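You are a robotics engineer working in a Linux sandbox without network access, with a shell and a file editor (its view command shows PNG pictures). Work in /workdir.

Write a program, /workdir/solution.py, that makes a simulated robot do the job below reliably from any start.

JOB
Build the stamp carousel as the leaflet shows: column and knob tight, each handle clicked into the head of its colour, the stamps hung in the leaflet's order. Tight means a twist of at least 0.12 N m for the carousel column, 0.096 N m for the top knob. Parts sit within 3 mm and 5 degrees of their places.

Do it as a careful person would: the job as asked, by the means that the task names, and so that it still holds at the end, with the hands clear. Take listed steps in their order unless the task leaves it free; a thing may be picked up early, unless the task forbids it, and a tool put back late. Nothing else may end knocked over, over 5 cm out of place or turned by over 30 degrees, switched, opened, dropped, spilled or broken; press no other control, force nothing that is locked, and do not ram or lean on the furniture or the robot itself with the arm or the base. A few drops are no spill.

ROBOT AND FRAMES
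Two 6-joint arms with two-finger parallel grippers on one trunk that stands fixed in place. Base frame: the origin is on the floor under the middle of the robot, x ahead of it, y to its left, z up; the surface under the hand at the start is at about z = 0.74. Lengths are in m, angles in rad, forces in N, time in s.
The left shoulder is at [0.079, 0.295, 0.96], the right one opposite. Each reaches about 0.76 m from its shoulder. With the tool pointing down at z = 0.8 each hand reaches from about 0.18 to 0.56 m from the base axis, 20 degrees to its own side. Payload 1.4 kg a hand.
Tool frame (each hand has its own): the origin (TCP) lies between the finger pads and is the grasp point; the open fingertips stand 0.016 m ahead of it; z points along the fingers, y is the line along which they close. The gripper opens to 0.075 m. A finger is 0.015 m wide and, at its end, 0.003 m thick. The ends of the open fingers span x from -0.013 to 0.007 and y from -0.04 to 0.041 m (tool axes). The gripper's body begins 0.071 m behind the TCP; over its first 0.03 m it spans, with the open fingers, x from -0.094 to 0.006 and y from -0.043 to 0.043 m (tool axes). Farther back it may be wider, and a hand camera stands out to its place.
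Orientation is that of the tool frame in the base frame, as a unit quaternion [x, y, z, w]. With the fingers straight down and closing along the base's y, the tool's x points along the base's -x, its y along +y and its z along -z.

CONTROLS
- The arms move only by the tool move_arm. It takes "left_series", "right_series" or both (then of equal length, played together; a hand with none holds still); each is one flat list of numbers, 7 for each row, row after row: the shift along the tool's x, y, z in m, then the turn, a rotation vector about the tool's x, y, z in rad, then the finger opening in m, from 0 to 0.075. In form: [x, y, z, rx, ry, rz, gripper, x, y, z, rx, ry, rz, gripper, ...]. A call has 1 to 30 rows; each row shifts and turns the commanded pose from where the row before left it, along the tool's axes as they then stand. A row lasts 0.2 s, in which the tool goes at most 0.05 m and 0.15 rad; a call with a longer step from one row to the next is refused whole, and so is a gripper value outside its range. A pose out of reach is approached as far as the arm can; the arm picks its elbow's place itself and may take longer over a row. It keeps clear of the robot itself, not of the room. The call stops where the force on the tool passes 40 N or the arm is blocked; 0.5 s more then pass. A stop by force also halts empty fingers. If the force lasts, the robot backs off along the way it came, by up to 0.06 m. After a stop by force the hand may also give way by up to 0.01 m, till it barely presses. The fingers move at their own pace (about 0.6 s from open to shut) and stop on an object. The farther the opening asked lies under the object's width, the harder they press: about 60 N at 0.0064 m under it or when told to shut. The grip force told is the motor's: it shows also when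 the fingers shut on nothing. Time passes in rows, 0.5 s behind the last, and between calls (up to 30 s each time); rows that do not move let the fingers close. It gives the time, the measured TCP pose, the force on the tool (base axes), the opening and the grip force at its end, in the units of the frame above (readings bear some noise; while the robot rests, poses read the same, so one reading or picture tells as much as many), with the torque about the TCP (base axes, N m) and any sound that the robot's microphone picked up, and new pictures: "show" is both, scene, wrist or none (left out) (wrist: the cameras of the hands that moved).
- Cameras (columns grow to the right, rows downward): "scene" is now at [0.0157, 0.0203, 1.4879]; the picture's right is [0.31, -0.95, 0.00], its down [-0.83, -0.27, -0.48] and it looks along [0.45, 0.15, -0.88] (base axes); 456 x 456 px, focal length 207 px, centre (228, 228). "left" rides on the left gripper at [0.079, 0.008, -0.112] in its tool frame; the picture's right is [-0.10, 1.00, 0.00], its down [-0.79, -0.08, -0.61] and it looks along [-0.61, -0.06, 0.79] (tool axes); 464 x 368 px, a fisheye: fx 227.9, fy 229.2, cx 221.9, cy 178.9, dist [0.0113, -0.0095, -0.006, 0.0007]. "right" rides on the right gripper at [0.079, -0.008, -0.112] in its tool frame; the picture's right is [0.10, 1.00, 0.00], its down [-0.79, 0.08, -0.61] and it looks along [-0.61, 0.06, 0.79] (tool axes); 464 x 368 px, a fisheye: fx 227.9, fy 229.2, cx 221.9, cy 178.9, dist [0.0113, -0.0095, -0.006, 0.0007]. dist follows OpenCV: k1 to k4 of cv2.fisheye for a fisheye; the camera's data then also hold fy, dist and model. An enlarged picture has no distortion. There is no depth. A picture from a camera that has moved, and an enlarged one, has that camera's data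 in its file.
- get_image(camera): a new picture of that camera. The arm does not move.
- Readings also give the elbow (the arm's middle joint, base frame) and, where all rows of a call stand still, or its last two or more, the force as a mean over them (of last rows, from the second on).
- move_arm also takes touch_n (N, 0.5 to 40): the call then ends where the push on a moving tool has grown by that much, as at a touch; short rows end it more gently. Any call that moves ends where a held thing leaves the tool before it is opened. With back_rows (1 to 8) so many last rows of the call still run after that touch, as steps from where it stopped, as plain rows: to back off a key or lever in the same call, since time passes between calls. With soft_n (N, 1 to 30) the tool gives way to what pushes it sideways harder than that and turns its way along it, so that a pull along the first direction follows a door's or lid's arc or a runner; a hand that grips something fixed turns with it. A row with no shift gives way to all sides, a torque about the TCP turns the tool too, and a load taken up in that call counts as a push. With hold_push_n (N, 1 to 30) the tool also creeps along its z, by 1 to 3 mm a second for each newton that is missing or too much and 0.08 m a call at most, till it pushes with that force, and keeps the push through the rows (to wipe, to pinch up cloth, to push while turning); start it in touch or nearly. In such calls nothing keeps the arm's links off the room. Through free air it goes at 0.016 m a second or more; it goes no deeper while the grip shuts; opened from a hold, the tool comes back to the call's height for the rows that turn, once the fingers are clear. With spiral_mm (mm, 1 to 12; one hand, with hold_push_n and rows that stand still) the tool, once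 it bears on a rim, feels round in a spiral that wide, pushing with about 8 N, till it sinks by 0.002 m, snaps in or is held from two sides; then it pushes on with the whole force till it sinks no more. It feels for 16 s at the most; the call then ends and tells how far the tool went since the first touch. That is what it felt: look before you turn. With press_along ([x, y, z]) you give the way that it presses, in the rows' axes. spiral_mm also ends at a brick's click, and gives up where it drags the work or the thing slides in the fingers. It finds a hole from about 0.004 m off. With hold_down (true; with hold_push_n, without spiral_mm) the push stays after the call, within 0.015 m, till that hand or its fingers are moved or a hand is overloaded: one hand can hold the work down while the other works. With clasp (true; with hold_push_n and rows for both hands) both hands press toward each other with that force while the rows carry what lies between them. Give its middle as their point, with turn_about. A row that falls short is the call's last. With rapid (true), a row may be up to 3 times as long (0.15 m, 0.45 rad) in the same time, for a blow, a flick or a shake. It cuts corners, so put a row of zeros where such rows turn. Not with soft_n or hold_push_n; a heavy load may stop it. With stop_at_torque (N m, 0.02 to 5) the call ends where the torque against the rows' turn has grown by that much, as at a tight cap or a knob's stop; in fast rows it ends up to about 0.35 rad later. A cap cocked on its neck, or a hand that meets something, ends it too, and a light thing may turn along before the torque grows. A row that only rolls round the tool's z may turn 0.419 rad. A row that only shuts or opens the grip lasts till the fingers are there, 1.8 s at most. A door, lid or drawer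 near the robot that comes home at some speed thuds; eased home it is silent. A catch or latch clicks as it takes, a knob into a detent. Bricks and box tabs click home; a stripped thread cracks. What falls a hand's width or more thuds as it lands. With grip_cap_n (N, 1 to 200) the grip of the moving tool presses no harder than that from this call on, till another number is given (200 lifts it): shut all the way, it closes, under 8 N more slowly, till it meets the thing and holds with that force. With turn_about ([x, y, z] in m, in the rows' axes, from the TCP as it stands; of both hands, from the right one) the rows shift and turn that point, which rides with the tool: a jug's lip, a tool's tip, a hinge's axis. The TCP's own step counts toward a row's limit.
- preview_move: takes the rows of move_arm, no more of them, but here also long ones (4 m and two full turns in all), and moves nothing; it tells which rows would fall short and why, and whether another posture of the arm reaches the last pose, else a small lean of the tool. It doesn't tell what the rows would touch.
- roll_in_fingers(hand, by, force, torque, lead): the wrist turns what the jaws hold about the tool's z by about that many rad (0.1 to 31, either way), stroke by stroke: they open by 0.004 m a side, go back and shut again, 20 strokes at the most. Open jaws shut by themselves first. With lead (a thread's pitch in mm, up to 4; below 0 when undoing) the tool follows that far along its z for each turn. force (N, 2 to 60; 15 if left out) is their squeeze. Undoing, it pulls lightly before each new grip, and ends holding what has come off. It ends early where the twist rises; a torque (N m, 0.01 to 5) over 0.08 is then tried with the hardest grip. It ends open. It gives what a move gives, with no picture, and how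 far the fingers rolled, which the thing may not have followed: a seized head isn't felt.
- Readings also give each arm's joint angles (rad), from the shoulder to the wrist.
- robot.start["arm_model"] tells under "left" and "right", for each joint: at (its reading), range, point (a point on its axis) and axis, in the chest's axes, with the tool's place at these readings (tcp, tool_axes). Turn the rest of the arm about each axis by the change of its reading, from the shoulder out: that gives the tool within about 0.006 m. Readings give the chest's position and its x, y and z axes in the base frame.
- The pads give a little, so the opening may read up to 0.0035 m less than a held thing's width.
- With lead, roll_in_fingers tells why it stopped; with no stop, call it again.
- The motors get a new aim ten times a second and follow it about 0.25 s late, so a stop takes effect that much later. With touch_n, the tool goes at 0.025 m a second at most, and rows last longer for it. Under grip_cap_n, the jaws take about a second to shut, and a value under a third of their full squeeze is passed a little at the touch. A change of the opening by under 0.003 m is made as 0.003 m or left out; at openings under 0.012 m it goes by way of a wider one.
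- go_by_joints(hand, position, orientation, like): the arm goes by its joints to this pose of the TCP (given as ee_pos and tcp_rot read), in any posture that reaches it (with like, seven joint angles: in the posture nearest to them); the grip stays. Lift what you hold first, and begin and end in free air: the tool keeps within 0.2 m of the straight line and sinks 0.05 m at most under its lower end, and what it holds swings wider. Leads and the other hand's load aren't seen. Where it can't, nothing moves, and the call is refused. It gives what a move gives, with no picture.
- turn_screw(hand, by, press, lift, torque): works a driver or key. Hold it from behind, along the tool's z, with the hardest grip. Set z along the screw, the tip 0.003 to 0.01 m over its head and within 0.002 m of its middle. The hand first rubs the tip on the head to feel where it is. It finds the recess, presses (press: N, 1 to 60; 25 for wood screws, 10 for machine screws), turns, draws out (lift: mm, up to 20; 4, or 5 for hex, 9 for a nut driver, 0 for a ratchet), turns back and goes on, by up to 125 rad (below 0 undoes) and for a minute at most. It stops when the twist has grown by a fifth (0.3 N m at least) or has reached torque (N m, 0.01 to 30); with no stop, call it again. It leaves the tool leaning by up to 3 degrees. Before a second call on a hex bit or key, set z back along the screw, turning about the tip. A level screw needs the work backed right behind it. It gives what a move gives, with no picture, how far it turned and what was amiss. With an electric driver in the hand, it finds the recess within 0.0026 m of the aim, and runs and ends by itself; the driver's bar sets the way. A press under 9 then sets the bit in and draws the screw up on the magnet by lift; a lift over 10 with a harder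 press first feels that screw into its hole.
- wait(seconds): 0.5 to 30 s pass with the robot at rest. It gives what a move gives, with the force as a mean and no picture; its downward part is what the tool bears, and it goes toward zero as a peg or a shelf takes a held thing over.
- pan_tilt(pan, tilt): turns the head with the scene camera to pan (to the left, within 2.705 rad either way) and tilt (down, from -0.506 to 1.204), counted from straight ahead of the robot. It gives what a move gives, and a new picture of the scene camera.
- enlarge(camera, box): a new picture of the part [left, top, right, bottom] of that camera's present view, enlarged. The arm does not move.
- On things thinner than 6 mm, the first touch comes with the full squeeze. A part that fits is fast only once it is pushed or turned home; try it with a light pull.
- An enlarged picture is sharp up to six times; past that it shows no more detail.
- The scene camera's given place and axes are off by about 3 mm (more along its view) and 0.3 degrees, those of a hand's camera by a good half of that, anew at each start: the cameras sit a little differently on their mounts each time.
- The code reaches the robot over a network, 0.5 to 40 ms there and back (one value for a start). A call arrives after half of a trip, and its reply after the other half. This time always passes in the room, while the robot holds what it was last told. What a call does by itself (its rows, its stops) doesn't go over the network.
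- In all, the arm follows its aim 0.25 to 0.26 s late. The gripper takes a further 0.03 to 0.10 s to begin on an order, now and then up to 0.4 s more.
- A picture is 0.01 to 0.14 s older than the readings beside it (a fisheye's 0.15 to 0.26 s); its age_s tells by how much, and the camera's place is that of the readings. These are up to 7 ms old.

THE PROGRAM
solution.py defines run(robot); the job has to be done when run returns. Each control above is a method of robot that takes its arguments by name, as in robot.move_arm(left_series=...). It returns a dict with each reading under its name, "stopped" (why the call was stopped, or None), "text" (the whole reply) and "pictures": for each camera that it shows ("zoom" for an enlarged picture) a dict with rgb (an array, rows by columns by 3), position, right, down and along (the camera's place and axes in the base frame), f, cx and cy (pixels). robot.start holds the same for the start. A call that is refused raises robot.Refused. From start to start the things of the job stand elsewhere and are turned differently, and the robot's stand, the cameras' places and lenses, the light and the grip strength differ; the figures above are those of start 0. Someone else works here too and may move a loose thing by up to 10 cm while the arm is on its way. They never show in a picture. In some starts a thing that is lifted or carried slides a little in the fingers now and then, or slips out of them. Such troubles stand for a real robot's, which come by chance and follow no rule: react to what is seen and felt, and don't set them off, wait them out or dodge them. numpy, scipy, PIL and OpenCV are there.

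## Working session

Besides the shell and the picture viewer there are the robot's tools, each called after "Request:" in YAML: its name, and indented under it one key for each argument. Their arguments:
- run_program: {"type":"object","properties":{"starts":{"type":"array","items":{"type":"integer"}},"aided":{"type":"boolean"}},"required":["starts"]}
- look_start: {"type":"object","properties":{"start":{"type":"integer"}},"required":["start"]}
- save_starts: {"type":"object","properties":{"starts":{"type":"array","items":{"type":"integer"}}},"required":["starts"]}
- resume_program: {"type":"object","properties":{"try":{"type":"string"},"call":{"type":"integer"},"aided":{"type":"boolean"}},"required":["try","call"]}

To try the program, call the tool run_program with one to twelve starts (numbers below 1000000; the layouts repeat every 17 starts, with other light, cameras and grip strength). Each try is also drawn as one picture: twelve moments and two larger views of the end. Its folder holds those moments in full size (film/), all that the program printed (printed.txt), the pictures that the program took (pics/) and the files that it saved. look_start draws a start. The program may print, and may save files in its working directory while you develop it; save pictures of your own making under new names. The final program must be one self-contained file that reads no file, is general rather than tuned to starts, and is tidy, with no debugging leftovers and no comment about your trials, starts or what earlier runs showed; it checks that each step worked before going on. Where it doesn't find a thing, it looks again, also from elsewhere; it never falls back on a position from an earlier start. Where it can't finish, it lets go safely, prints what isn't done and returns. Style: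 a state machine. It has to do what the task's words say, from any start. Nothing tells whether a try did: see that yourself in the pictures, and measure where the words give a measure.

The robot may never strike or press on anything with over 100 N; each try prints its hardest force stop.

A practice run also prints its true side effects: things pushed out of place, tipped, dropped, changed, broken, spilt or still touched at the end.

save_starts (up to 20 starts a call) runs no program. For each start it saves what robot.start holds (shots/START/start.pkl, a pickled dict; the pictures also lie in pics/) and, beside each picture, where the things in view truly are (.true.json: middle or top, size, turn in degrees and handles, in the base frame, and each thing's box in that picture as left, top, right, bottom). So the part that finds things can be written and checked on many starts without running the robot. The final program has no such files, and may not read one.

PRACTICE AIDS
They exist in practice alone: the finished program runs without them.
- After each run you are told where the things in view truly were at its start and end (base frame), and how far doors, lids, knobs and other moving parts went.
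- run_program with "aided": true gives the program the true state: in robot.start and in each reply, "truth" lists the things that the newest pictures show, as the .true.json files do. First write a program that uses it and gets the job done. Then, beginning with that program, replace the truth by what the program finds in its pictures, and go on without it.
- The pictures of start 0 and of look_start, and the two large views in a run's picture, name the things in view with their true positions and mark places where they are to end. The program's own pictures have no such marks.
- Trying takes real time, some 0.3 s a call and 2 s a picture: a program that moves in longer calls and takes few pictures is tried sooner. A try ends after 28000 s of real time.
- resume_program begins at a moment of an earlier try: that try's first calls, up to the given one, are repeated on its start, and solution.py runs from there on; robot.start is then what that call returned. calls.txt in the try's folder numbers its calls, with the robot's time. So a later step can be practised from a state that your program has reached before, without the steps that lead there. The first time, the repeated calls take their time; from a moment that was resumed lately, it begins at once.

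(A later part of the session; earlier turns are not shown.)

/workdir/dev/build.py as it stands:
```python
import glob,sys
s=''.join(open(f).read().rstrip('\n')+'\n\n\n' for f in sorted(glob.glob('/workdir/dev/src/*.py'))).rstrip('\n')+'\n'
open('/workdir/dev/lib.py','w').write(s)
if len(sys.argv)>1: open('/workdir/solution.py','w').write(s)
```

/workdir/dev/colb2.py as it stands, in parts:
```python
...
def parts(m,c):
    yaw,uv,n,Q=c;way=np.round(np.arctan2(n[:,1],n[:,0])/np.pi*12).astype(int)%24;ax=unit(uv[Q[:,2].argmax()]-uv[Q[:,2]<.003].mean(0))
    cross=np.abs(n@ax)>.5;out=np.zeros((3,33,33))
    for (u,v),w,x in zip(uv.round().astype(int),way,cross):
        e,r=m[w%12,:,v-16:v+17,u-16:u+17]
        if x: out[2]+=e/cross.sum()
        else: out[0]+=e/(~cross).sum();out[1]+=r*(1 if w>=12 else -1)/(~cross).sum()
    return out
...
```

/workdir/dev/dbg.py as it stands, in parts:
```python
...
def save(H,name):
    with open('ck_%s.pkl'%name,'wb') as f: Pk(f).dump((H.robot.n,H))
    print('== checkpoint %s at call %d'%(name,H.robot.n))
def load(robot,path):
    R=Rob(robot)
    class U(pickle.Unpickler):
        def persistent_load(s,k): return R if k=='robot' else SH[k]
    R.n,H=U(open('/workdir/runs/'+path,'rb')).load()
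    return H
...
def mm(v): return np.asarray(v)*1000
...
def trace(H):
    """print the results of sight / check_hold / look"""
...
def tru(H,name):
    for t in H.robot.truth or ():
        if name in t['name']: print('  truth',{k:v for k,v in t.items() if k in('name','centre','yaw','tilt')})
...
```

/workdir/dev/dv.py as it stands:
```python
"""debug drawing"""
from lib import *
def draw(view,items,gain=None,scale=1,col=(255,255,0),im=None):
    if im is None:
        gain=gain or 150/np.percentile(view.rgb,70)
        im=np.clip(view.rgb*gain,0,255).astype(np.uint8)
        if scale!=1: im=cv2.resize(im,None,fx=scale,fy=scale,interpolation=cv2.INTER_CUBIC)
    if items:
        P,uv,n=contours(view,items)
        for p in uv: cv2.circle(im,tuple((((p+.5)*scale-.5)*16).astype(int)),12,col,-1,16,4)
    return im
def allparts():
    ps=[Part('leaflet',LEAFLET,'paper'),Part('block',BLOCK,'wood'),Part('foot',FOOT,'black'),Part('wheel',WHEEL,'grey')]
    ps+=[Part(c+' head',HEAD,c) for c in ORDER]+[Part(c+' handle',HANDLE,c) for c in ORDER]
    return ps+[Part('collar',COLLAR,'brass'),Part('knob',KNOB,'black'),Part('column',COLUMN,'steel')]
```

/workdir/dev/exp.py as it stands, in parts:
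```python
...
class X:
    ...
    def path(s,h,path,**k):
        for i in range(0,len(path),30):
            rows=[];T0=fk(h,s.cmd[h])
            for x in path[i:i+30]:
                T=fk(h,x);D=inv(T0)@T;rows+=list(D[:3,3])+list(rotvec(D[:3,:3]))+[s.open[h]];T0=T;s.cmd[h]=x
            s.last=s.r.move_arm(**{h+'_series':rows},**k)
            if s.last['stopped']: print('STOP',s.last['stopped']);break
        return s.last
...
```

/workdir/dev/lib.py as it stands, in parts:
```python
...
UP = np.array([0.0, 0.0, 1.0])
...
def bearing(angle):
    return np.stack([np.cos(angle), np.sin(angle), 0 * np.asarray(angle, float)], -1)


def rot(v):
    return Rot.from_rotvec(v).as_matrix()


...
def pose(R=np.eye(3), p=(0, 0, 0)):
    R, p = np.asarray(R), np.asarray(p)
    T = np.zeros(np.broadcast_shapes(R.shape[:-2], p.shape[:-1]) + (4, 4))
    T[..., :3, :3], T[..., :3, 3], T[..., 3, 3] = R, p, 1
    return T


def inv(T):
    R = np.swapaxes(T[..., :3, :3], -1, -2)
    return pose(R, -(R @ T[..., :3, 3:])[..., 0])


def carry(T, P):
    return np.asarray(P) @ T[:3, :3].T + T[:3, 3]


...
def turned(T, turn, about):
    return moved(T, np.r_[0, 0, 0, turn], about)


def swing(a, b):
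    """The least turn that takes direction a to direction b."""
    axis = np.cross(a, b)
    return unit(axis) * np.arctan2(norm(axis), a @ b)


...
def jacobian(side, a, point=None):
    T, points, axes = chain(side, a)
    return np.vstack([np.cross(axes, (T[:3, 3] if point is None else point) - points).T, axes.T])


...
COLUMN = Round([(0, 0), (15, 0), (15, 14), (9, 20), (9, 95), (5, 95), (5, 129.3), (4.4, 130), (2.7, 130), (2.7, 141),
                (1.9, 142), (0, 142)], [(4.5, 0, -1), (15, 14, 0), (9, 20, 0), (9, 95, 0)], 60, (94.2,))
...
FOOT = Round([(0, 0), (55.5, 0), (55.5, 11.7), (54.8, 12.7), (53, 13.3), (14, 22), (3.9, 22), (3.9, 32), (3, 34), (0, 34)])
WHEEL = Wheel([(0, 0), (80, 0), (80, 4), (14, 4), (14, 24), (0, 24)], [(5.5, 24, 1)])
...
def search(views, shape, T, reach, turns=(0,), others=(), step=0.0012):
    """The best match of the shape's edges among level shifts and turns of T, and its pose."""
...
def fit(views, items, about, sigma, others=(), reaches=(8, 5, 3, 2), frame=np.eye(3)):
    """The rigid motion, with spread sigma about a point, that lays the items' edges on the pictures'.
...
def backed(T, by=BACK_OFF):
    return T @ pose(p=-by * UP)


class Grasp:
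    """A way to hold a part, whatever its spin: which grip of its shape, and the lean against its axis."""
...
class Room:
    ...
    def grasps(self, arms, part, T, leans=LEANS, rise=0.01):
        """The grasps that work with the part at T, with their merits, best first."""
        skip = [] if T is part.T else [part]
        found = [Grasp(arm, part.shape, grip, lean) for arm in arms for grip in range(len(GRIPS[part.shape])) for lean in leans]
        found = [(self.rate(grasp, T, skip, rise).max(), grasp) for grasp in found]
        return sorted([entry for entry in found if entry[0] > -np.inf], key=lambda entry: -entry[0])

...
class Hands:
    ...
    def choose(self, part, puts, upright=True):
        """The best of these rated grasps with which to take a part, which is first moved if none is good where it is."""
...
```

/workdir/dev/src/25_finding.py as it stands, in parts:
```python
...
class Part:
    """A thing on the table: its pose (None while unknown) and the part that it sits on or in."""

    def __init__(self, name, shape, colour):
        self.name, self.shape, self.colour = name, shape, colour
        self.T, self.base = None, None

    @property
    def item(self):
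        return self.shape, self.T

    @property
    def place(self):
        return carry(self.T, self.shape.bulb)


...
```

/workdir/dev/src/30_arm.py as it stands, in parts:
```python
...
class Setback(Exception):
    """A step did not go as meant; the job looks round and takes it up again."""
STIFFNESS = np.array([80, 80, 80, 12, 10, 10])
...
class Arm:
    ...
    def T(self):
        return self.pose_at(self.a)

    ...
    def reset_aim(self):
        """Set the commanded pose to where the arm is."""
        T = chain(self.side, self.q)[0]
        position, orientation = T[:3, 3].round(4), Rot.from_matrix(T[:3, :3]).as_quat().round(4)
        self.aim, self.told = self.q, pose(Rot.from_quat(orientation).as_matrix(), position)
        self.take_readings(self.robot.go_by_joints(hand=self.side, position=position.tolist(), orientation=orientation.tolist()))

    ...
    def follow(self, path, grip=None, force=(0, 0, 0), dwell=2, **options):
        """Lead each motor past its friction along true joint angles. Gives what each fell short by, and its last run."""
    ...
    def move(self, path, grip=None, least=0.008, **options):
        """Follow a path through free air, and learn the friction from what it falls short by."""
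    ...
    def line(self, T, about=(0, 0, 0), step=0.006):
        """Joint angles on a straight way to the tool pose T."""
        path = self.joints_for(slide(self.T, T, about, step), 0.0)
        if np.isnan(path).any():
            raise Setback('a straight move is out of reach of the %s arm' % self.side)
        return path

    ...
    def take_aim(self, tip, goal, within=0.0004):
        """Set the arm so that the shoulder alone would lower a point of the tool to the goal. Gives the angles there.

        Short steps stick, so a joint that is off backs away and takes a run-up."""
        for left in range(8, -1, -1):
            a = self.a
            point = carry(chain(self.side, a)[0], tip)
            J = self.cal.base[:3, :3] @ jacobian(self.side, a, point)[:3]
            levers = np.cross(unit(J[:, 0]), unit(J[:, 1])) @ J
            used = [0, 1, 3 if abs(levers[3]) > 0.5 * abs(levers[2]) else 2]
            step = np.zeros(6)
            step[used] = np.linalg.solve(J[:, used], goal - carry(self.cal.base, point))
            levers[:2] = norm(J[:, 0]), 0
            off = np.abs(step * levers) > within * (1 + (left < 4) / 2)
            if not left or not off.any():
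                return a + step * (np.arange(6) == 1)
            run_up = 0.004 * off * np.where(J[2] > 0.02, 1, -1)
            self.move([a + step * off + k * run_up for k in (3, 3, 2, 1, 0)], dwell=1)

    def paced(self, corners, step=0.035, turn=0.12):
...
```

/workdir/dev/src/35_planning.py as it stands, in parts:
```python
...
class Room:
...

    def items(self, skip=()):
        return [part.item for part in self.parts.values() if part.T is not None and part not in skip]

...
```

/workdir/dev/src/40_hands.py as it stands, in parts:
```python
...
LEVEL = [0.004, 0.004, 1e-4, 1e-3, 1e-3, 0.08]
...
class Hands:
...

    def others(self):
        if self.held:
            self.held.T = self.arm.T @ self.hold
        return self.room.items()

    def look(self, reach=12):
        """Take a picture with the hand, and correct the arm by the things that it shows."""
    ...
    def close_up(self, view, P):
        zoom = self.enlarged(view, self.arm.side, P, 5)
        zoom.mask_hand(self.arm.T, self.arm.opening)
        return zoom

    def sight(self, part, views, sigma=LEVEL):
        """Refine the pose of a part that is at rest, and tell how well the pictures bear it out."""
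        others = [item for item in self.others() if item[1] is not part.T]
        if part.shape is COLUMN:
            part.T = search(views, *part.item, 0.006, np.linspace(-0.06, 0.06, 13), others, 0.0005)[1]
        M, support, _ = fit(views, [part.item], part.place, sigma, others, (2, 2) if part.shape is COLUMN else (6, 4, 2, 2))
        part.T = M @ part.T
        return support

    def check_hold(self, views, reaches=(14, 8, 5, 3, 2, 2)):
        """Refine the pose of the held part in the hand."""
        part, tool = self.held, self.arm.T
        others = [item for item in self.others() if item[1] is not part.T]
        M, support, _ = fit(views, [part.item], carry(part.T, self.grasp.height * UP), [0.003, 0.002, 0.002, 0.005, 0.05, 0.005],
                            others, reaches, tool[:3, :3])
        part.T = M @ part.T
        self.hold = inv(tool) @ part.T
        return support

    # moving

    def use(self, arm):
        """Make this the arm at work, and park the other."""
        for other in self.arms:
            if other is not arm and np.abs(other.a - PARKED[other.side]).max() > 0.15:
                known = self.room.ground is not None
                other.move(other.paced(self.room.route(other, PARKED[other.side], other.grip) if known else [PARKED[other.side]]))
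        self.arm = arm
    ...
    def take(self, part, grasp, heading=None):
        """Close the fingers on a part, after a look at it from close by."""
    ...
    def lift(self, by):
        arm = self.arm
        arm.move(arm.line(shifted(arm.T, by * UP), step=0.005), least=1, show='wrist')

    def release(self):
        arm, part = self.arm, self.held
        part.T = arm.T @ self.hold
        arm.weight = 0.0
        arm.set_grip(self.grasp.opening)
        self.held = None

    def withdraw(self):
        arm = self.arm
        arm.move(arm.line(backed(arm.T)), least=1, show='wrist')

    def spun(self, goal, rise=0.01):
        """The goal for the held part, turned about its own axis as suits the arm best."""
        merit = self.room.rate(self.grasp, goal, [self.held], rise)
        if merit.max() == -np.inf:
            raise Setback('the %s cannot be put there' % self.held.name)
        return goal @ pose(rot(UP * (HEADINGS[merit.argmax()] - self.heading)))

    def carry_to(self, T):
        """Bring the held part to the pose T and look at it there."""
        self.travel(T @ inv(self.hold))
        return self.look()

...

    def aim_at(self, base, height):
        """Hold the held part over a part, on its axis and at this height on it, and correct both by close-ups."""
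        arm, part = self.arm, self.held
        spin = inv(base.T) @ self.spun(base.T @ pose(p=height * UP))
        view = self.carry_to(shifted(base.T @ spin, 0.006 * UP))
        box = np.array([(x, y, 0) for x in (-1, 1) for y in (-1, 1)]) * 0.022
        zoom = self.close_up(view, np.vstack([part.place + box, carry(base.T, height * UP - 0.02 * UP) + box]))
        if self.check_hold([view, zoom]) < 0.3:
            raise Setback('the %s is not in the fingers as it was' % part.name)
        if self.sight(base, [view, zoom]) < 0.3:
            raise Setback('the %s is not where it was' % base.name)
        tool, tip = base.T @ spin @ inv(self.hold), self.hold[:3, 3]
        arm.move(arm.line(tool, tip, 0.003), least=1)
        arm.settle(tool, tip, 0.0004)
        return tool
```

```bash
cd /workdir/dev; cat t3.py; cat lay.py | head -30; python3 - <<'EOF'
import json,numpy as np
for s in range(17):
    d=json.load(open(f'/workdir/shots/{s}/pics/000_scene.true.json'))
    d=d if isinstance(d,list) else d.get('things',d)
    g=lambda n:[t['centre'] for t in d if n in t['name']]
    f=np.array(g('foot')[0][:2]);w=np.array(g('wheel')[0][:2]) if g('wheel') else np.zeros(2)
    print(s,f,'L %.2f R %.2f'%(np.hypot(*(f-[.06,.3])),np.hypot(*(f-[.06,-.3]))),'wheel',w,'L %.2f'%np.hypot(*(w-[.06,.3])))
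EOF
```

```text
from lib import *
import pickle,sys,time
class Fake: pass
def setup(s):
    R=Room()
    for n,T in pickle.load(open('/workdir/tmp/map_%d.pkl'%s,'rb')): R[n].T=T
    R.stake_out(); arms=[]
    st=pickle.load(open('/workdir/shots/%d/start.pkl'%s,'rb'));f=Fake();f.start=st
    for h in('left','right'):
        A=Arm(f,h);A.cal.use(pickle.load(open('/workdir/tmp/cal_%d.pkl'%s,'rb'))[h][1]);arms.append(A)
    return R,arms
if __name__=='__main__':
  for s in map(int,sys.argv[1:]):
    R,arms=setup(s);out=[];t=time.time()
    for p in list(R.parts.values())[2:]:
        best=(-9,)
        for A in arms:
            for k in range(len(GRIPS[p.shape])):
                for l in LEANS:
                    m=R.rate(Grasp(A,p.shape,k,l),p.T)
                    best=max(best,(m.max(),A.side[0],k,round(np.degrees(l)),m.argmax()*10))
        if best[0]<-1.2: out.append('%s %.1f %s'%(p.name,best[0],best[1:]))
    print(s,'%.0fs'%(time.time()-t),out)
from dv import *; from ds import *; from pl import *
import sys
ims=[]
for s in map(int,sys.argv[1:]):
    L=load(s); P=Plan([View(p) for p in L if p['tag'] in('wide','map','leaflet')])
    im=draw(P,[])
    for h in SHOULDER:
        c=P.project(SHOULDER[h]*[1,1,0]+.75*UP)
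        for r in (.3,.45,.6): cv2.circle(im,tuple(c.astype(int)),int(r*1000),(255,255,255) if h=='left' else (255,255,0),1,16)
    im=im[200:860,20:1080].copy();cv2.putText(im,str(s),(10,50),0,1.6,(255,0,0),3)
    ims.append(im)
grid(ims,3,scale=.55)
0 [0.418 0.264] L 0.36 R 0.67 wheel [0.442 0.45 ] L 0.41
1 [ 0.51 -0.04] L 0.56 R 0.52 wheel [0.518 0.316] L 0.46
2 [0.458 0.078] L 0.46 R 0.55 wheel [0.541 0.35 ] L 0.48
3 [0.56  0.157] L 0.52 R 0.68 wheel [0.5   0.452] L 0.47
4 [0.387 0.126] L 0.37 R 0.54 wheel [0.299 0.315] L 0.24
5 [0.43 0.06] L 0.44 R 0.52 wheel [0.499 0.358] L 0.44
6 [0.527 0.201] L 0.48 R 0.68 wheel [0.398 0.403] L 0.35
7 [0.478 0.188] L 0.43 R 0.64 wheel [0.453 0.444] L 0.42
8 [0.496 0.145] L 0.46 R 0.62 wheel [0.439 0.347] L 0.38
9 [0.48 0.16] L 0.44 R 0.62 wheel [0.43  0.455] L 0.40
10 [0.461 0.191] L 0.42 R 0.63 wheel [0.455 0.457] L 0.43
11 [0.378 0.133] L 0.36 R 0.54 wheel [0.361 0.317] L 0.30
12 [0.43 0.11] L 0.42 R 0.55 wheel [0.389 0.388] L 0.34
13 [0.487 0.153] L 0.45 R 0.62 wheel [0.546 0.343] L 0.49
14 [0.527 0.073] L 0.52 R 0.60 wheel [0.439 0.349] L 0.38
15 [0.442 0.214] L 0.39 R 0.64 wheel [0.524 0.427] L 0.48
16 [0.437 0.137] L 0.41 R 0.58 wheel [0.497 0.394] L 0.45
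```

View /workdir/tmp/lay0.png

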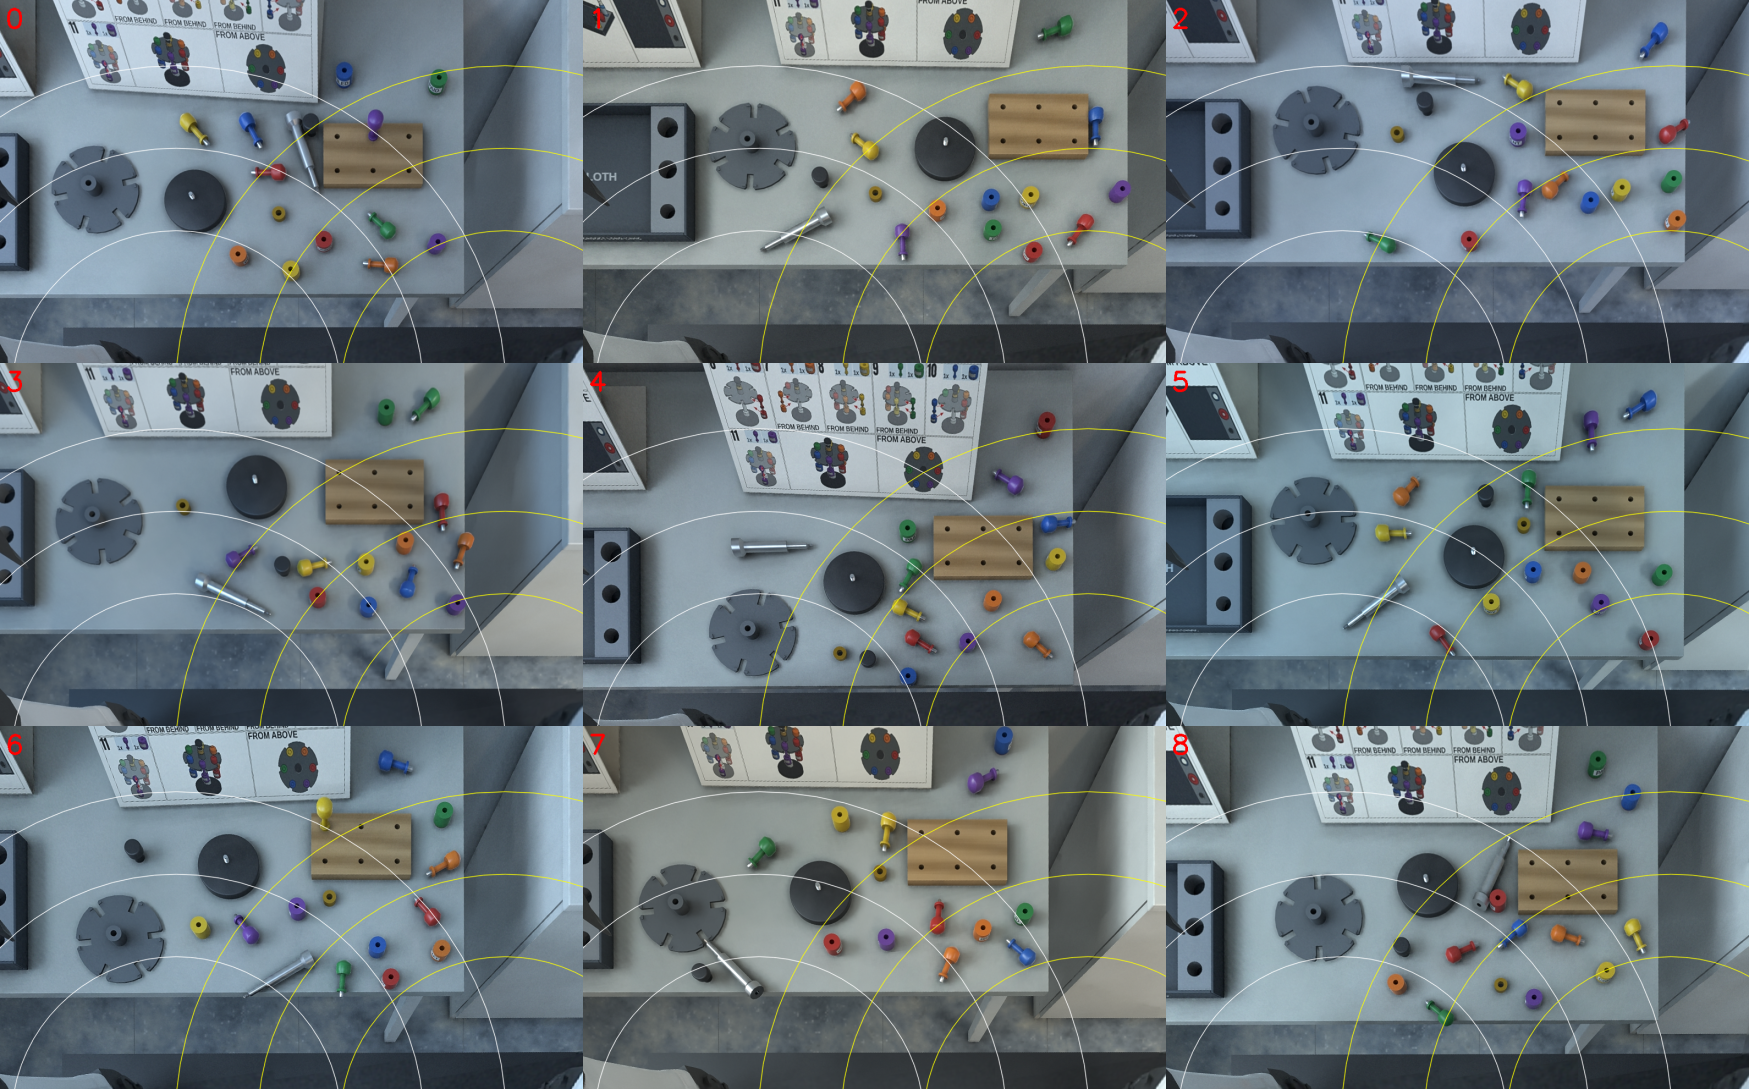

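View /workdir/tmp/lay1.png

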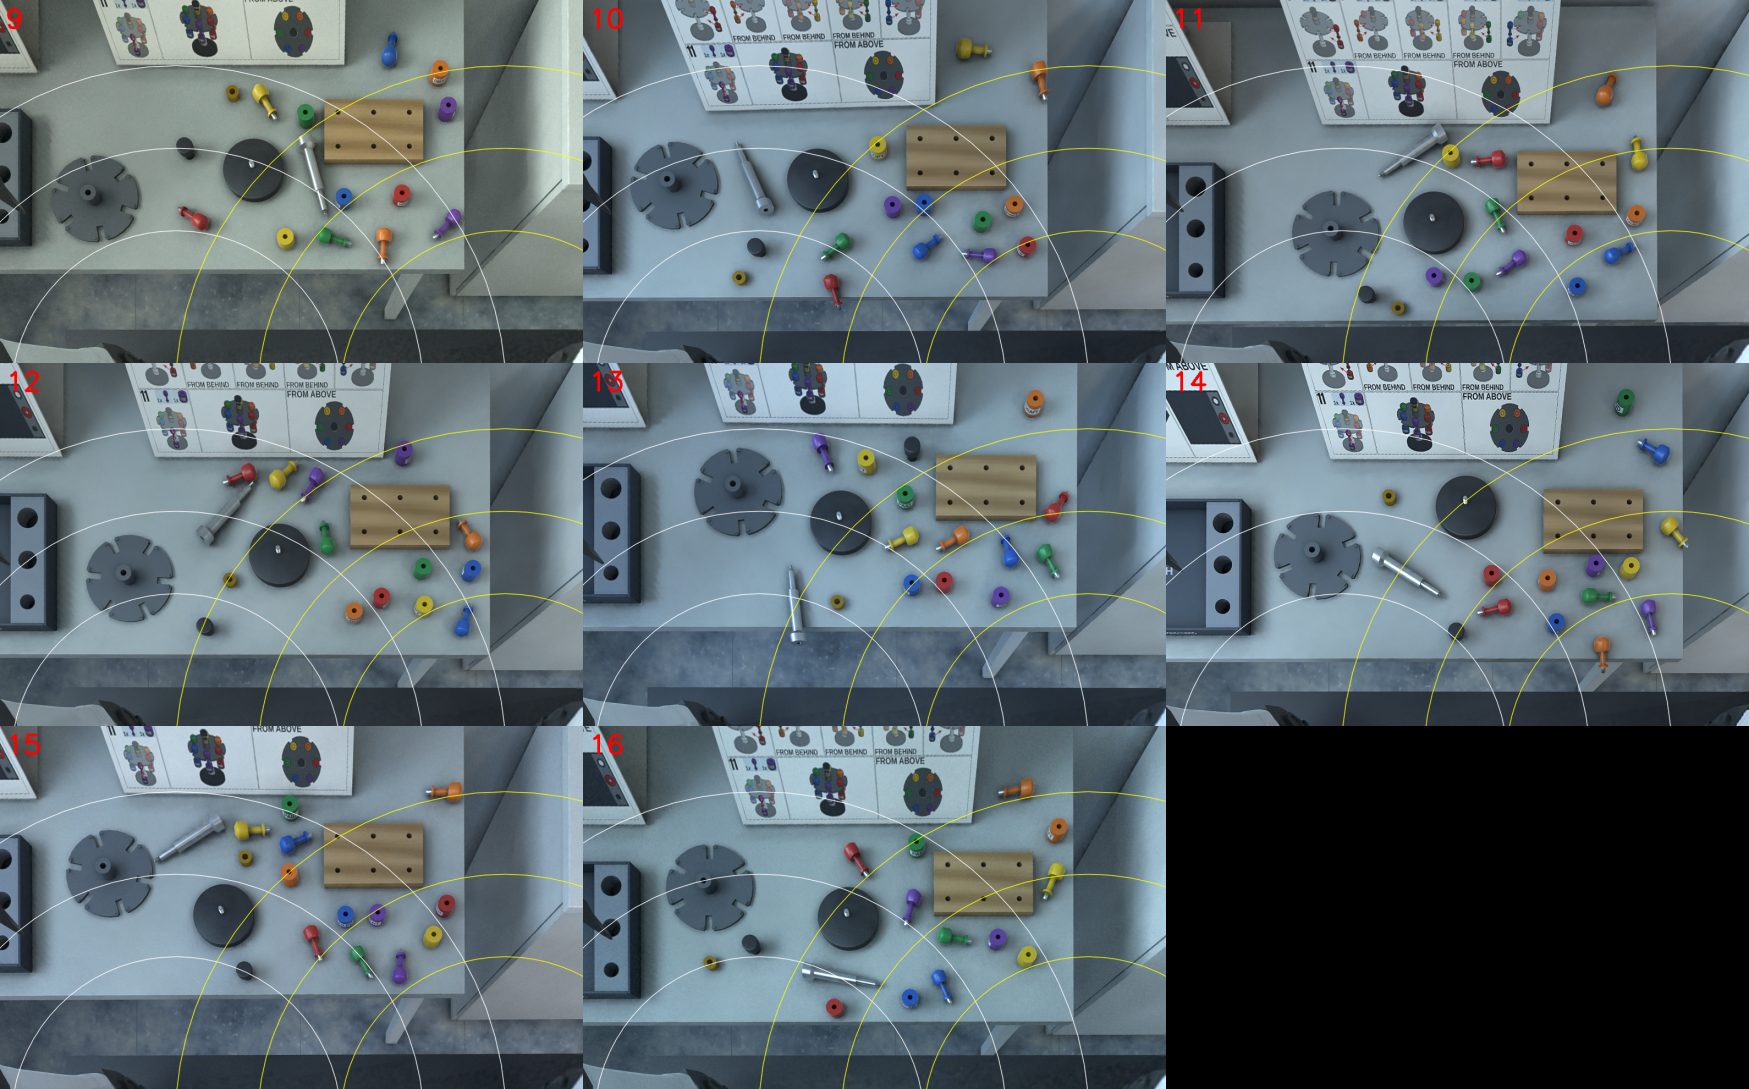

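```bash
cd /workdir/dev; python3 - <<'EOF'
s=open('src/30_arm.py').read()
s=s.replace('''        Short steps stick, so a joint that is off backs away and takes a run-up."""
        for left''','''        Short steps stick, so a joint that is off backs away and takes a run-up."""
        extra = np.zeros(6)
        for left''')
s=s.replace('''            self.move([a + step * off + k * run_up for k in (3, 3, 2, 1, 0)], dwell=1)
''','''            self.follow([a + (step + extra) * off + k * run_up for k in (3, 3, 2, 1, 0)], dwell=1)
            extra += 0.5 * off * np.clip(a + step - self.a, -0.008, 0.008)
''')
open('src/30_arm.py','w').write(s)
s=open('src/40_hands.py').read()
s=s[:s.index("    def aim_at(")]+'''    def height_on(self, base):
        return carry(inv(base.T) @ self.arm.T, self.hold[:3, 3])[2]

    def lower(self, base, height, force=0.0, **options):
        """Move the held part along the axis of another to a height on it, and tell how far over that it stays."""
        arm, now = self.arm, self.arm.T @ self.hold
        goal = turned(now, swing(now[:3, 2], base.T[:3, 2]), now[:3, 3])
        goal[:3, 3] = carry(base.T, height * UP)
        arm.follow(arm.line(goal @ inv(self.hold), self.hold[:3, 3], 0.0025), force=-force * UP, **options)
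        return self.height_on(base) - height

    def aim_at(self, base, height):
        """Correct the held part and the part under it by a close-up of where they will meet."""
        part, view = self.held, self.look()
        box = np.array([(x, y, 0) for x in (-1, 1) for y in (-1, 1)]) * 0.022
        zoom = self.close_up(view, np.vstack([part.place + box, carry(base.T, height * UP - 0.02 * UP) + box]))
        if self.check_hold([view, zoom]) < 0.3:
            raise Setback('the %s is not in the fingers as it was' % part.name)
        return self.sight(base, [view, zoom])

    def enter(self, base, mouth, depth=0.004):
        """Find the way into or onto a part that the held one meets at the height mouth."""
        arm = self.arm
        for attempt in range(6):
            self.lower(base, mouth + 0.004)
            aside = 0.001 * bearing(2.4 * attempt) * (attempt > 1)
            there = arm.take_aim(self.hold[:3, 3], carry(base.T, (mouth - 0.001) * UP) + aside)
            arm.follow(np.linspace(arm.a, there, 4)[1:])
            if self.lower(base, mouth - depth, 1.0) < depth / 2:
                return
        raise Setback('the %s does not go onto the %s' % (self.held.name, base.name))
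'''
open('src/40_hands.py','w').write(s)
s=open('dbg.py').read()
s+='''
def trace2(H):
    C=type(H);l0=C.lower
    def lower(self,base,height,*a,**k):
        r=l0(self,base,height,*a,**k);P=inv(base.T)@self.arm.T@self.hold
        print('  [%d] lower %.1f ->'%(self.robot.n,height*1e3),mm((self.arm.T@self.hold)[:3,3]-base.T[:3,3]),mm((self.arm.T@self.hold)[:2,2]));return r
    C.lower=lower
def band(L,tag):
    a=L.a;out=[]
    for s in (1,-1,1,-1):
        l=L.lead.copy();sh,run=L.follow(np.linspace(L.a,a+s*np.array([1,-1,-1,1,1,1])*.012,5)[1:]);out.append(sh+np.where(run>0,l[0],l[1]))
    print(tag,'mid',mm(np.mean(out,0)),'half',mm(np.abs(out[0]+out[2]-out[1]-out[3])/4),'per N',mm(jacobian(L.side,a)[2]/STIFFNESS))
'''
open('dbg.py','w').write(s)
EOF
python3 build.py; cd ..
cat > solution.py <<'EOF'
import sys; sys.path.insert(0,'/workdir/dev')
from dbg import *
def run(robot):
    H=load(robot,'030_start0/ck_tight.pkl');L=H.arm;rb=H.robot;trace(H);trace2(H);R=H.room;F=R['foot'];C=R['column'];VERB[0]=0
    H.release();C.T=F.T@pose(p=.022*UP);L.move(L.line(backed(L.T,.075)),least=1)
    W=R['wheel'];H.take(W,Grasp(L,WHEEL,0,0));H.lift(.03);band(L,'wheel');L.weight=1.0
    goal=H.spun(C.T@pose(p=.148*UP));v=H.carry_to(goal);H.check_hold([v]);save(H,'wheel')
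    H.enter(C,.130);H.lower(C,.094,1.0);H.release();H.withdraw();W.T=C.T@pose(rot(UP*np.arctan2(*(inv(C.T)@W.T)[1::-1,0])),.095*UP);H.sight(W,[H.look()]);tru(H,'wheel')
    save(H,'wheelon')
EOF
```

```text
(no output)
```

Request:
resume_program:
  try: "030_start0"
  call: 122
  aided: true

```text
start 0: the program ran to its end; ended at 409 s after 25 calls; force stops 0; side effects: none; picture: runs/031_start0/film.png
truly, at the start (base frame, m): carousel foot middle [0.418, 0.264, 0.757], turned -169.0 degrees; stamp wheel middle [0.442, 0.45, 0.752], turned -17.0 degrees; brass collar middle [0.395, 0.112, 0.745], turned -8.0 degrees; stamp head middle [0.341, 0.029, 0.752], turned -74.0 degrees; stamp head middle [0.315, 0.183, 0.752], turned 6.0 degrees; stamp head middle [0.288, 0.089, 0.752], turned 155.0 degrees; stamp head middle [0.631, -0.178, 0.752], turned -127.0 degrees; stamp head middle [0.644, -0.008, 0.752], turned -115.0 degrees; stamp head middle [0.336, -0.175, 0.752], turned 66.0 degrees; carousel column middle [0.5, 0.063, 0.751], turned 134.0 degrees; top knob middle [0.551, 0.052, 0.754], turned 13.0 degrees; stamp handle middle [0.468, 0.13, 0.752], turned 138.0 degrees; stamp handle middle [0.3, -0.073, 0.752], turned 83.0 degrees; stamp handle middle [0.544, 0.262, 0.752], turned -136.0 degrees; stamp handle middle [0.374, -0.074, 0.752], turned 45.0 degrees; stamp handle middle [0.542, 0.159, 0.752], turned -82.0 degrees
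truly, at the end (base frame, m): carousel foot middle [0.418, 0.264, 0.757], turned -169.0 degrees; stamp wheel middle [0.417, 0.264, 0.869], turned 40.0 degrees; brass collar middle [0.395, 0.112, 0.745], turned -8.0 degrees; stamp head middle [0.341, 0.029, 0.752], turned -74.0 degrees; stamp head middle [0.315, 0.183, 0.752], turned 6.0 degrees; stamp head middle [0.288, 0.089, 0.752], turned 155.0 degrees; stamp head middle [0.631, -0.178, 0.752], turned -127.0 degrees; stamp head middle [0.644, -0.008, 0.752], turned -115.0 degrees; stamp head middle [0.336, -0.175, 0.752], turned 66.0 degrees; carousel column middle [0.418, 0.264, 0.833], turned 97.0 degrees; top knob middle [0.551, 0.052, 0.754], turned 13.0 degrees; stamp handle middle [0.468, 0.13, 0.752], turned 138.0 degrees; stamp handle middle [0.3, -0.073, 0.752], turned 83.0 degrees; stamp handle middle [0.544, 0.262, 0.752], turned -136.0 degrees; stamp handle middle [0.374, -0.074, 0.752], turned 45.0 degrees; stamp handle middle [0.542, 0.159, 0.752], turned -82.0 degrees
  [125] sight wheel 0.92 [-0.  -0.  -0.  -0.4]
wheel mid [ 0.2 -6.1 -4.3  2.7 -4.7 -2. ] half [10.3 28.1  8.5  8.1 11.1 10.7] per N [ 0.  -4.8 -2.2  4.2  0.  -0. ]
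  [136] hold 0.97 [-0.7  0.2  0.  -0.1 -3.  -0.7]
== checkpoint wheel at call 136
  [137] lower 134.0 -> [  0.9  -0.8 133.9] [ 2.3 -2. ]
  [144] lower 126.0 -> [  0.4  -0.2 122.5] [ 1.8 -0.9]
  [145] lower 94.0 -> [-0.9 -0.9 94.6] [11.3  3.5]
  [147] sight wheel 0.97 [-0.  -0.  -0.   1.4]
  truth {'name': 'stamp wheel', 'centre': [0.417, 0.264, 0.869], 'yaw': 40.0, 'tilt': 0}
== checkpoint wheelon at call 147
```

```bash
cd /workdir; cat > solution.py <<'EOF'
import sys; sys.path.insert(0,'/workdir/dev')
from dbg import *
def run(robot):
    H=load(robot,'031_start0/ck_wheelon.pkl');L=H.arm;rb=H.robot;trace(H);trace2(H);R=H.room;F=R['foot'];C=R['column'];VERB[0]=0
    p=R['collar'];t=time.time();goal=C.T@pose(p=.119*UP)
    g=H.choose(p,R.grasps([L],p,goal,np.radians([0]),.03));H.take(p,g);H.lift(.02)
    H.carry_to(H.spun(C.T@pose(p=.148*UP)));H.aim_at(C,.148)
    H.enter(C,.130);H.lower(C,.118,1.0);H.release();H.withdraw();p.T=goal;tru(H,'collar')
    p=R['knob'];goal=C.T@pose(p=.130*UP);puts=R.grasps([L],p,goal,[0.],.02);print([(round(m,1),g.grip) for m,g in puts])
    g=H.choose(p,puts);H.take(p,g);H.lift(.02);print(time.time()-t)
    H.carry_to(H.spun(C.T@pose(p=.149*UP)));H.aim_at(C,.146);save(H,'knob')
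    H.enter(C,.142);H.lower(C,.130,3.0);H.look();tru(H,'knob');save(H,'knobin')
EOF
```

```text
(no output)
```

Request:
resume_program:
  try: "031_start0"
  call: 147
  aided: true

```text
start 0: the program crashed; ended at 471 s after 26 calls; force stops 0; side effects: none; picture: runs/032_start0/film.png
truly, at the start (base frame, m): carousel foot middle [0.418, 0.264, 0.757], turned -169.0 degrees; stamp wheel middle [0.442, 0.45, 0.752], turned -17.0 degrees; brass collar middle [0.395, 0.112, 0.745], turned -8.0 degrees; stamp head middle [0.341, 0.029, 0.752], turned -74.0 degrees; stamp head middle [0.315, 0.183, 0.752], turned 6.0 degrees; stamp head middle [0.288, 0.089, 0.752], turned 155.0 degrees; stamp head middle [0.631, -0.178, 0.752], turned -127.0 degrees; stamp head middle [0.644, -0.008, 0.752], turned -115.0 degrees; stamp head middle [0.336, -0.175, 0.752], turned 66.0 degrees; carousel column middle [0.5, 0.063, 0.751], turned 134.0 degrees; top knob middle [0.551, 0.052, 0.754], turned 13.0 degrees; stamp handle middle [0.468, 0.13, 0.752], turned 138.0 degrees; stamp handle middle [0.3, -0.073, 0.752], turned 83.0 degrees; stamp handle middle [0.544, 0.262, 0.752], turned -136.0 degrees; stamp handle middle [0.374, -0.074, 0.752], turned 45.0 degrees; stamp handle middle [0.542, 0.159, 0.752], turned -82.0 degrees
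truly, at the end (base frame, m): carousel foot middle [0.418, 0.264, 0.757], turned -169.0 degrees; stamp wheel middle [0.417, 0.264, 0.869], turned 40.0 degrees; brass collar middle [0.418, 0.264, 0.887], turned 92.0 degrees; stamp head middle [0.341, 0.029, 0.752], turned -74.0 degrees; stamp head middle [0.315, 0.183, 0.752], turned 6.0 degrees; stamp head middle [0.288, 0.089, 0.752], turned 155.0 degrees; stamp head middle [0.631, -0.178, 0.752], turned -127.0 degrees; stamp head middle [0.644, -0.008, 0.752], turned -115.0 degrees; stamp head middle [0.336, -0.175, 0.752], turned 66.0 degrees; carousel column middle [0.418, 0.264, 0.833], turned 97.0 degrees; top knob middle [0.551, 0.052, 0.754], turned 13.0 degrees; stamp handle middle [0.468, 0.13, 0.752], turned 138.0 degrees; stamp handle middle [0.3, -0.073, 0.752], turned 83.0 degrees; stamp handle middle [0.544, 0.262, 0.752], turned -136.0 degrees; stamp handle middle [0.374, -0.074, 0.752], turned 45.0 degrees; stamp handle middle [0.542, 0.159, 0.752], turned -82.0 degrees
  [148] sight collar 0.92 [ 0.1  0.2 -0.  -0. ]
  [155] hold 0.99 [-0.4  0.1 -1.1  0.  -1.4  0. ]
  [155] sight column 0.42 [ 0.8  0.5  0.  -0. ]
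  [156] lower 134.0 -> [  0.6   0.3 133.5] [-2.9 -7.1]
  [158] lower 126.0 -> [  0.3  -0.  132.7] [1.1 2. ]
  [159] lower 134.0 -> [ -0.7   0.6 132.8] [ 5.7 -4.6]
  [164] lower 126.0 -> [  0.8  -0.1 132.8] [-0.2  3.7]
  [165] lower 134.0 -> [  1.4   0.5 132.7] [-2.   1.5]
  [169] lower 126.0 -> [ -0.7  -0.7 123.7] [10.3 -2.6]
  [170] lower 118.0 -> [ -0.7  -1.2 120.8] [-3.7  5.6]
  truth {'name': 'brass collar', 'centre': [0.418, 0.264, 0.887], 'yaw': 92.0, 'tilt': 0}
[(np.float64(-0.3), 0), (np.float64(-0.4), 1)]
Traceback (most recent call last):
  File "solution.py", line 10, in run
    g=H.choose(p,puts);H.take(p,g);H.lift(.02);print(time.time()-t)
  File "/workdir/dev/lib.py", line 1394, in choose
    if not self.shift(part, lambda T: room.match(puts[:5], part, T)[0], merit, upright):
           ~~~~~~~~~~^^^^^^^^^^^^^^^^^^^^^^^^^^^^^^^^^^^^^^^^^^^^^^^^^^^^^^^^^^^^^^^^^^
  File "/workdir/dev/lib.py", line 1384, in shift
    self.transfer(part, *best[1:])
    ~~~~~~~~~~~~~^^^^^^^^^^^^^^^^^
  File "/workdir/dev/lib.py", line 1350, in transfer
    self.take(part, grasp)
    ~~~~~~~~~^^^^^^^^^^^^^
  File "/workdir/dev/lib.py", line 1307, in take
    self.travel(backed(part.T @ G), grasp.opening)
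    ~~~~~~~~~~~^^^^^^^^^^^^^^^^^^^^^^^^^^^^^^^^^^^
  File "/workdir/dev/lib.py", line 1288, in travel
    arm.move(arm.paced(self.room.route(arm, goal, opening or arm.grip)), opening, show='wrist')
    ~~~~~~~~^^^^^^^^^^^^^^^^^^^^^^^^^^^^^^^^^^^^^^^^^^^^^^^^^^^^^^^^^^^^^^^^^^^^^^^^^^^^^^^^^^^
  File "/workdir/dev/lib.py", line 917, in move
    short, run = self.follow(path, grip, **options)
                 ~~~~~~~~~~~^^^^^^^^^^^^^^^^^^^^^^^
  File "/workdir/dev/lib.py", line 912, in follow
    self.send(aims, self.grip if grip is None else grip, **options)
    ~~~~~~~~~^^^^^^^^^^^^^^^^^^^^^^^^^^^^^^^^^^^^^^^^^^^^^^^^^^^^^^
  File "/workdir/dev/lib.py", line 878, in send
    step = inv(self.told) @ goal
               ^^^^^^^^^
AttributeError: 'Arm' object has no attribute 'told'
```

```bash
cd /workdir/dev; python3 - <<'EOF'
s=open('src/25_finding.py').read()
s=s.replace('''    """A thing on the table: its pose (None while unknown) and the part that it sits on or in."""
''','''    """A thing on the table: its pose (None while unknown), and whether it belongs to the carousel yet."""
''').replace("self.T, self.base = None, None","self.T, self.built = None, shape is FOOT")
open('src/25_finding.py','w').write(s)
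s=open('src/35_planning.py').read()
s=s.replace('''    def items(self, skip=()):''','''    def group(self, part):
        """The parts that move as one with this one."""
        return [other for other in self.parts.values() if other is part or other.built and part.built]

    def items(self, skip=()):''')
open('src/35_planning.py','w').write(s)
s=open('src/40_hands.py').read()
old=s[s.index("    def sight(self"):s.index("    # moving")]
new='''    def sight(self, part, views, sigma=LEVEL):
        """Refine the pose of a part that is at rest, and tell how well the pictures bear it out."""
        others, group = self.others(), self.room.group(part)
        shiny = len(group) == 1 and part.shape is COLUMN
        if shiny:
            part.T = search(views, *part.item, 0.006, np.linspace(-0.06, 0.06, 13), others, 0.0005)[1]
        items = [member.item for member in group if shiny or member.shape is not COLUMN]
        M, support, _ = fit(views, items, part.place, sigma, self.others(group) + [member.item for member in group if member.shape is COLUMN],
                            (2, 2) if shiny else (6, 4, 2, 2))
        for member in group:
            member.T = M @ member.T
        return support

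    def check_hold(self, views, reaches=(14, 8, 5, 3, 2, 2)):
        """Refine the pose of the held part in the hand. Its depth is kept unless it has clearly slid."""
        part, tool = self.held, self.arm.T
        others, about = self.others([part]), carry(part.T, self.grasp.height * UP)
        for depth in (0.002, 0.00005):
            M, support, _ = fit(views, [part.item], about, [0.003, 0.002, depth, 0.005, 0.05, 0.005], others, reaches, tool[:3, :3])
            if abs((carry(M, about) - about) @ tool[:3, 2]) > 0.0018:
                break
        part.T = M @ part.T
        self.hold = inv(tool) @ part.T
        return support

'''
s=s.replace(old,new)
s=s.replace('''    def others(self):
        if self.held:
            self.held.T = self.arm.T @ self.hold
        return self.room.items()''','''    def others(self, skip=()):
        if self.held:
            self.held.T = self.arm.T @ self.hold
        return self.room.items(skip)''')
s=s.replace("self.lower(base, mouth + 0.004)","self.lower(base, mouth + 0.005)")
open('src/40_hands.py','w').write(s)
EOF
python3 build.py; cd ..
python3 - <<'EOF'
s=open('solution.py').read()
s=s.replace("    p=R['collar'];","    H.arms[1].reset_aim()\n    for q in R.parts.values(): q.built=q.name in('foot','column','wheel')\n    p=R['collar'];").replace("p.T=goal;","p.T=goal;p.built=True;")
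open('solution.py','w').write(s)
EOF
```

```text
(no output)
```

Request:
resume_program:
  try: "031_start0"
  call: 147
  aided: true

```text
start 0: the program ran to its end; ended at 551 s after 60 calls; force stops 0; side effects: sc knob is still touched; picture: runs/033_start0/film.png
truly, at the start (base frame, m): carousel foot middle [0.418, 0.264, 0.757], turned -169.0 degrees; stamp wheel middle [0.442, 0.45, 0.752], turned -17.0 degrees; brass collar middle [0.395, 0.112, 0.745], turned -8.0 degrees; stamp head middle [0.341, 0.029, 0.752], turned -74.0 degrees; stamp head middle [0.315, 0.183, 0.752], turned 6.0 degrees; stamp head middle [0.288, 0.089, 0.752], turned 155.0 degrees; stamp head middle [0.631, -0.178, 0.752], turned -127.0 degrees; stamp head middle [0.644, -0.008, 0.752], turned -115.0 degrees; stamp head middle [0.336, -0.175, 0.752], turned 66.0 degrees; carousel column middle [0.5, 0.063, 0.751], turned 134.0 degrees; top knob middle [0.551, 0.052, 0.754], turned 13.0 degrees; stamp handle middle [0.468, 0.13, 0.752], turned 138.0 degrees; stamp handle middle [0.3, -0.073, 0.752], turned 83.0 degrees; stamp handle middle [0.544, 0.262, 0.752], turned -136.0 degrees; stamp handle middle [0.374, -0.074, 0.752], turned 45.0 degrees; stamp handle middle [0.542, 0.159, 0.752], turned -82.0 degrees
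truly, at the end (base frame, m): carousel foot middle [0.418, 0.264, 0.757], turned -169.0 degrees; stamp wheel middle [0.417, 0.264, 0.869], turned 40.0 degrees; brass collar middle [0.418, 0.264, 0.887], turned 91.0 degrees; stamp head middle [0.341, 0.029, 0.752], turned -74.0 degrees; stamp head middle [0.315, 0.183, 0.752], turned 6.0 degrees; stamp head middle [0.288, 0.089, 0.752], turned 155.0 degrees; stamp head middle [0.631, -0.178, 0.752], turned -127.0 degrees; stamp head middle [0.644, -0.008, 0.752], turned -115.0 degrees; stamp head middle [0.336, -0.175, 0.752], turned 66.0 degrees; carousel column middle [0.418, 0.264, 0.833], turned 97.0 degrees; top knob middle [0.418, 0.264, 0.913], turned 133.0 degrees; stamp handle middle [0.468, 0.13, 0.752], turned 138.0 degrees; stamp handle middle [0.3, -0.073, 0.752], turned 83.0 degrees; stamp handle middle [0.544, 0.262, 0.752], turned -136.0 degrees; stamp handle middle [0.374, -0.074, 0.752], turned 45.0 degrees; stamp handle middle [0.542, 0.159, 0.752], turned -82.0 degrees
  [149] sight collar 0.92 [ 0.1  0.1 -0.  -0. ]
  [157] hold 0.98 [ 0.1  0.2 -0.  -0.9  2.2  0. ]
  [157] sight column 0.90 [ 0.1  0.1  0.  -2. ]
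  [158] lower 135.0 -> [  0.1   1.  134.8] [-1.3 -3.6]
  [162] lower 126.0 -> [  0.2  -0.2 120.7] [ 6.6 -4.5]
  [163] lower 118.0 -> [  0.4  -0.3 119.9] [-0.   2.5]
  truth {'name': 'brass collar', 'centre': [0.418, 0.264, 0.887], 'yaw': 91.0, 'tilt': 0}
[(np.float64(-0.3), 0), (np.float64(-0.4), 1)]
  [167] sight knob 0.80 [ 0.1 -0.3 -0.  -0. ]
  [177] hold 0.80 [ 0.1 -0.3 -0.   0.  -4.4 -0. ]
  [180] sight knob 0.93 [-0.3 -0.4 -0.   0. ]
  [182] sight knob 1.00 [-0.   0.7 -0.  -0. ]
96.89565658569336
  [194] hold 0.78 [ 0.4  0.2  0.  -0.7 24.2  0. ]
  [194] sight column 0.76 [-0.  -0.1 -0.   3. ]
== checkpoint knob at call 194
  [195] lower 147.0 -> [  0.5   0.3 143.9] [8.1 1.9]
  [197] lower 138.0 -> [  0.3   0.4 143.4] [-9.9  3.4]
  [198] lower 147.0 -> [  0.4   0.7 146.6] [4.8 1.1]
  [205] lower 138.0 -> [  0.6  -1.8 138.5] [1.4 9. ]
  [206] lower 130.0 -> [ -0.   -1.5 138.6] [ 0.4 12. ]
  truth {'name': 'top knob', 'centre': [0.418, 0.264, 0.913], 'yaw': 133.0, 'tilt': 0}
== checkpoint knobin at call 207
```

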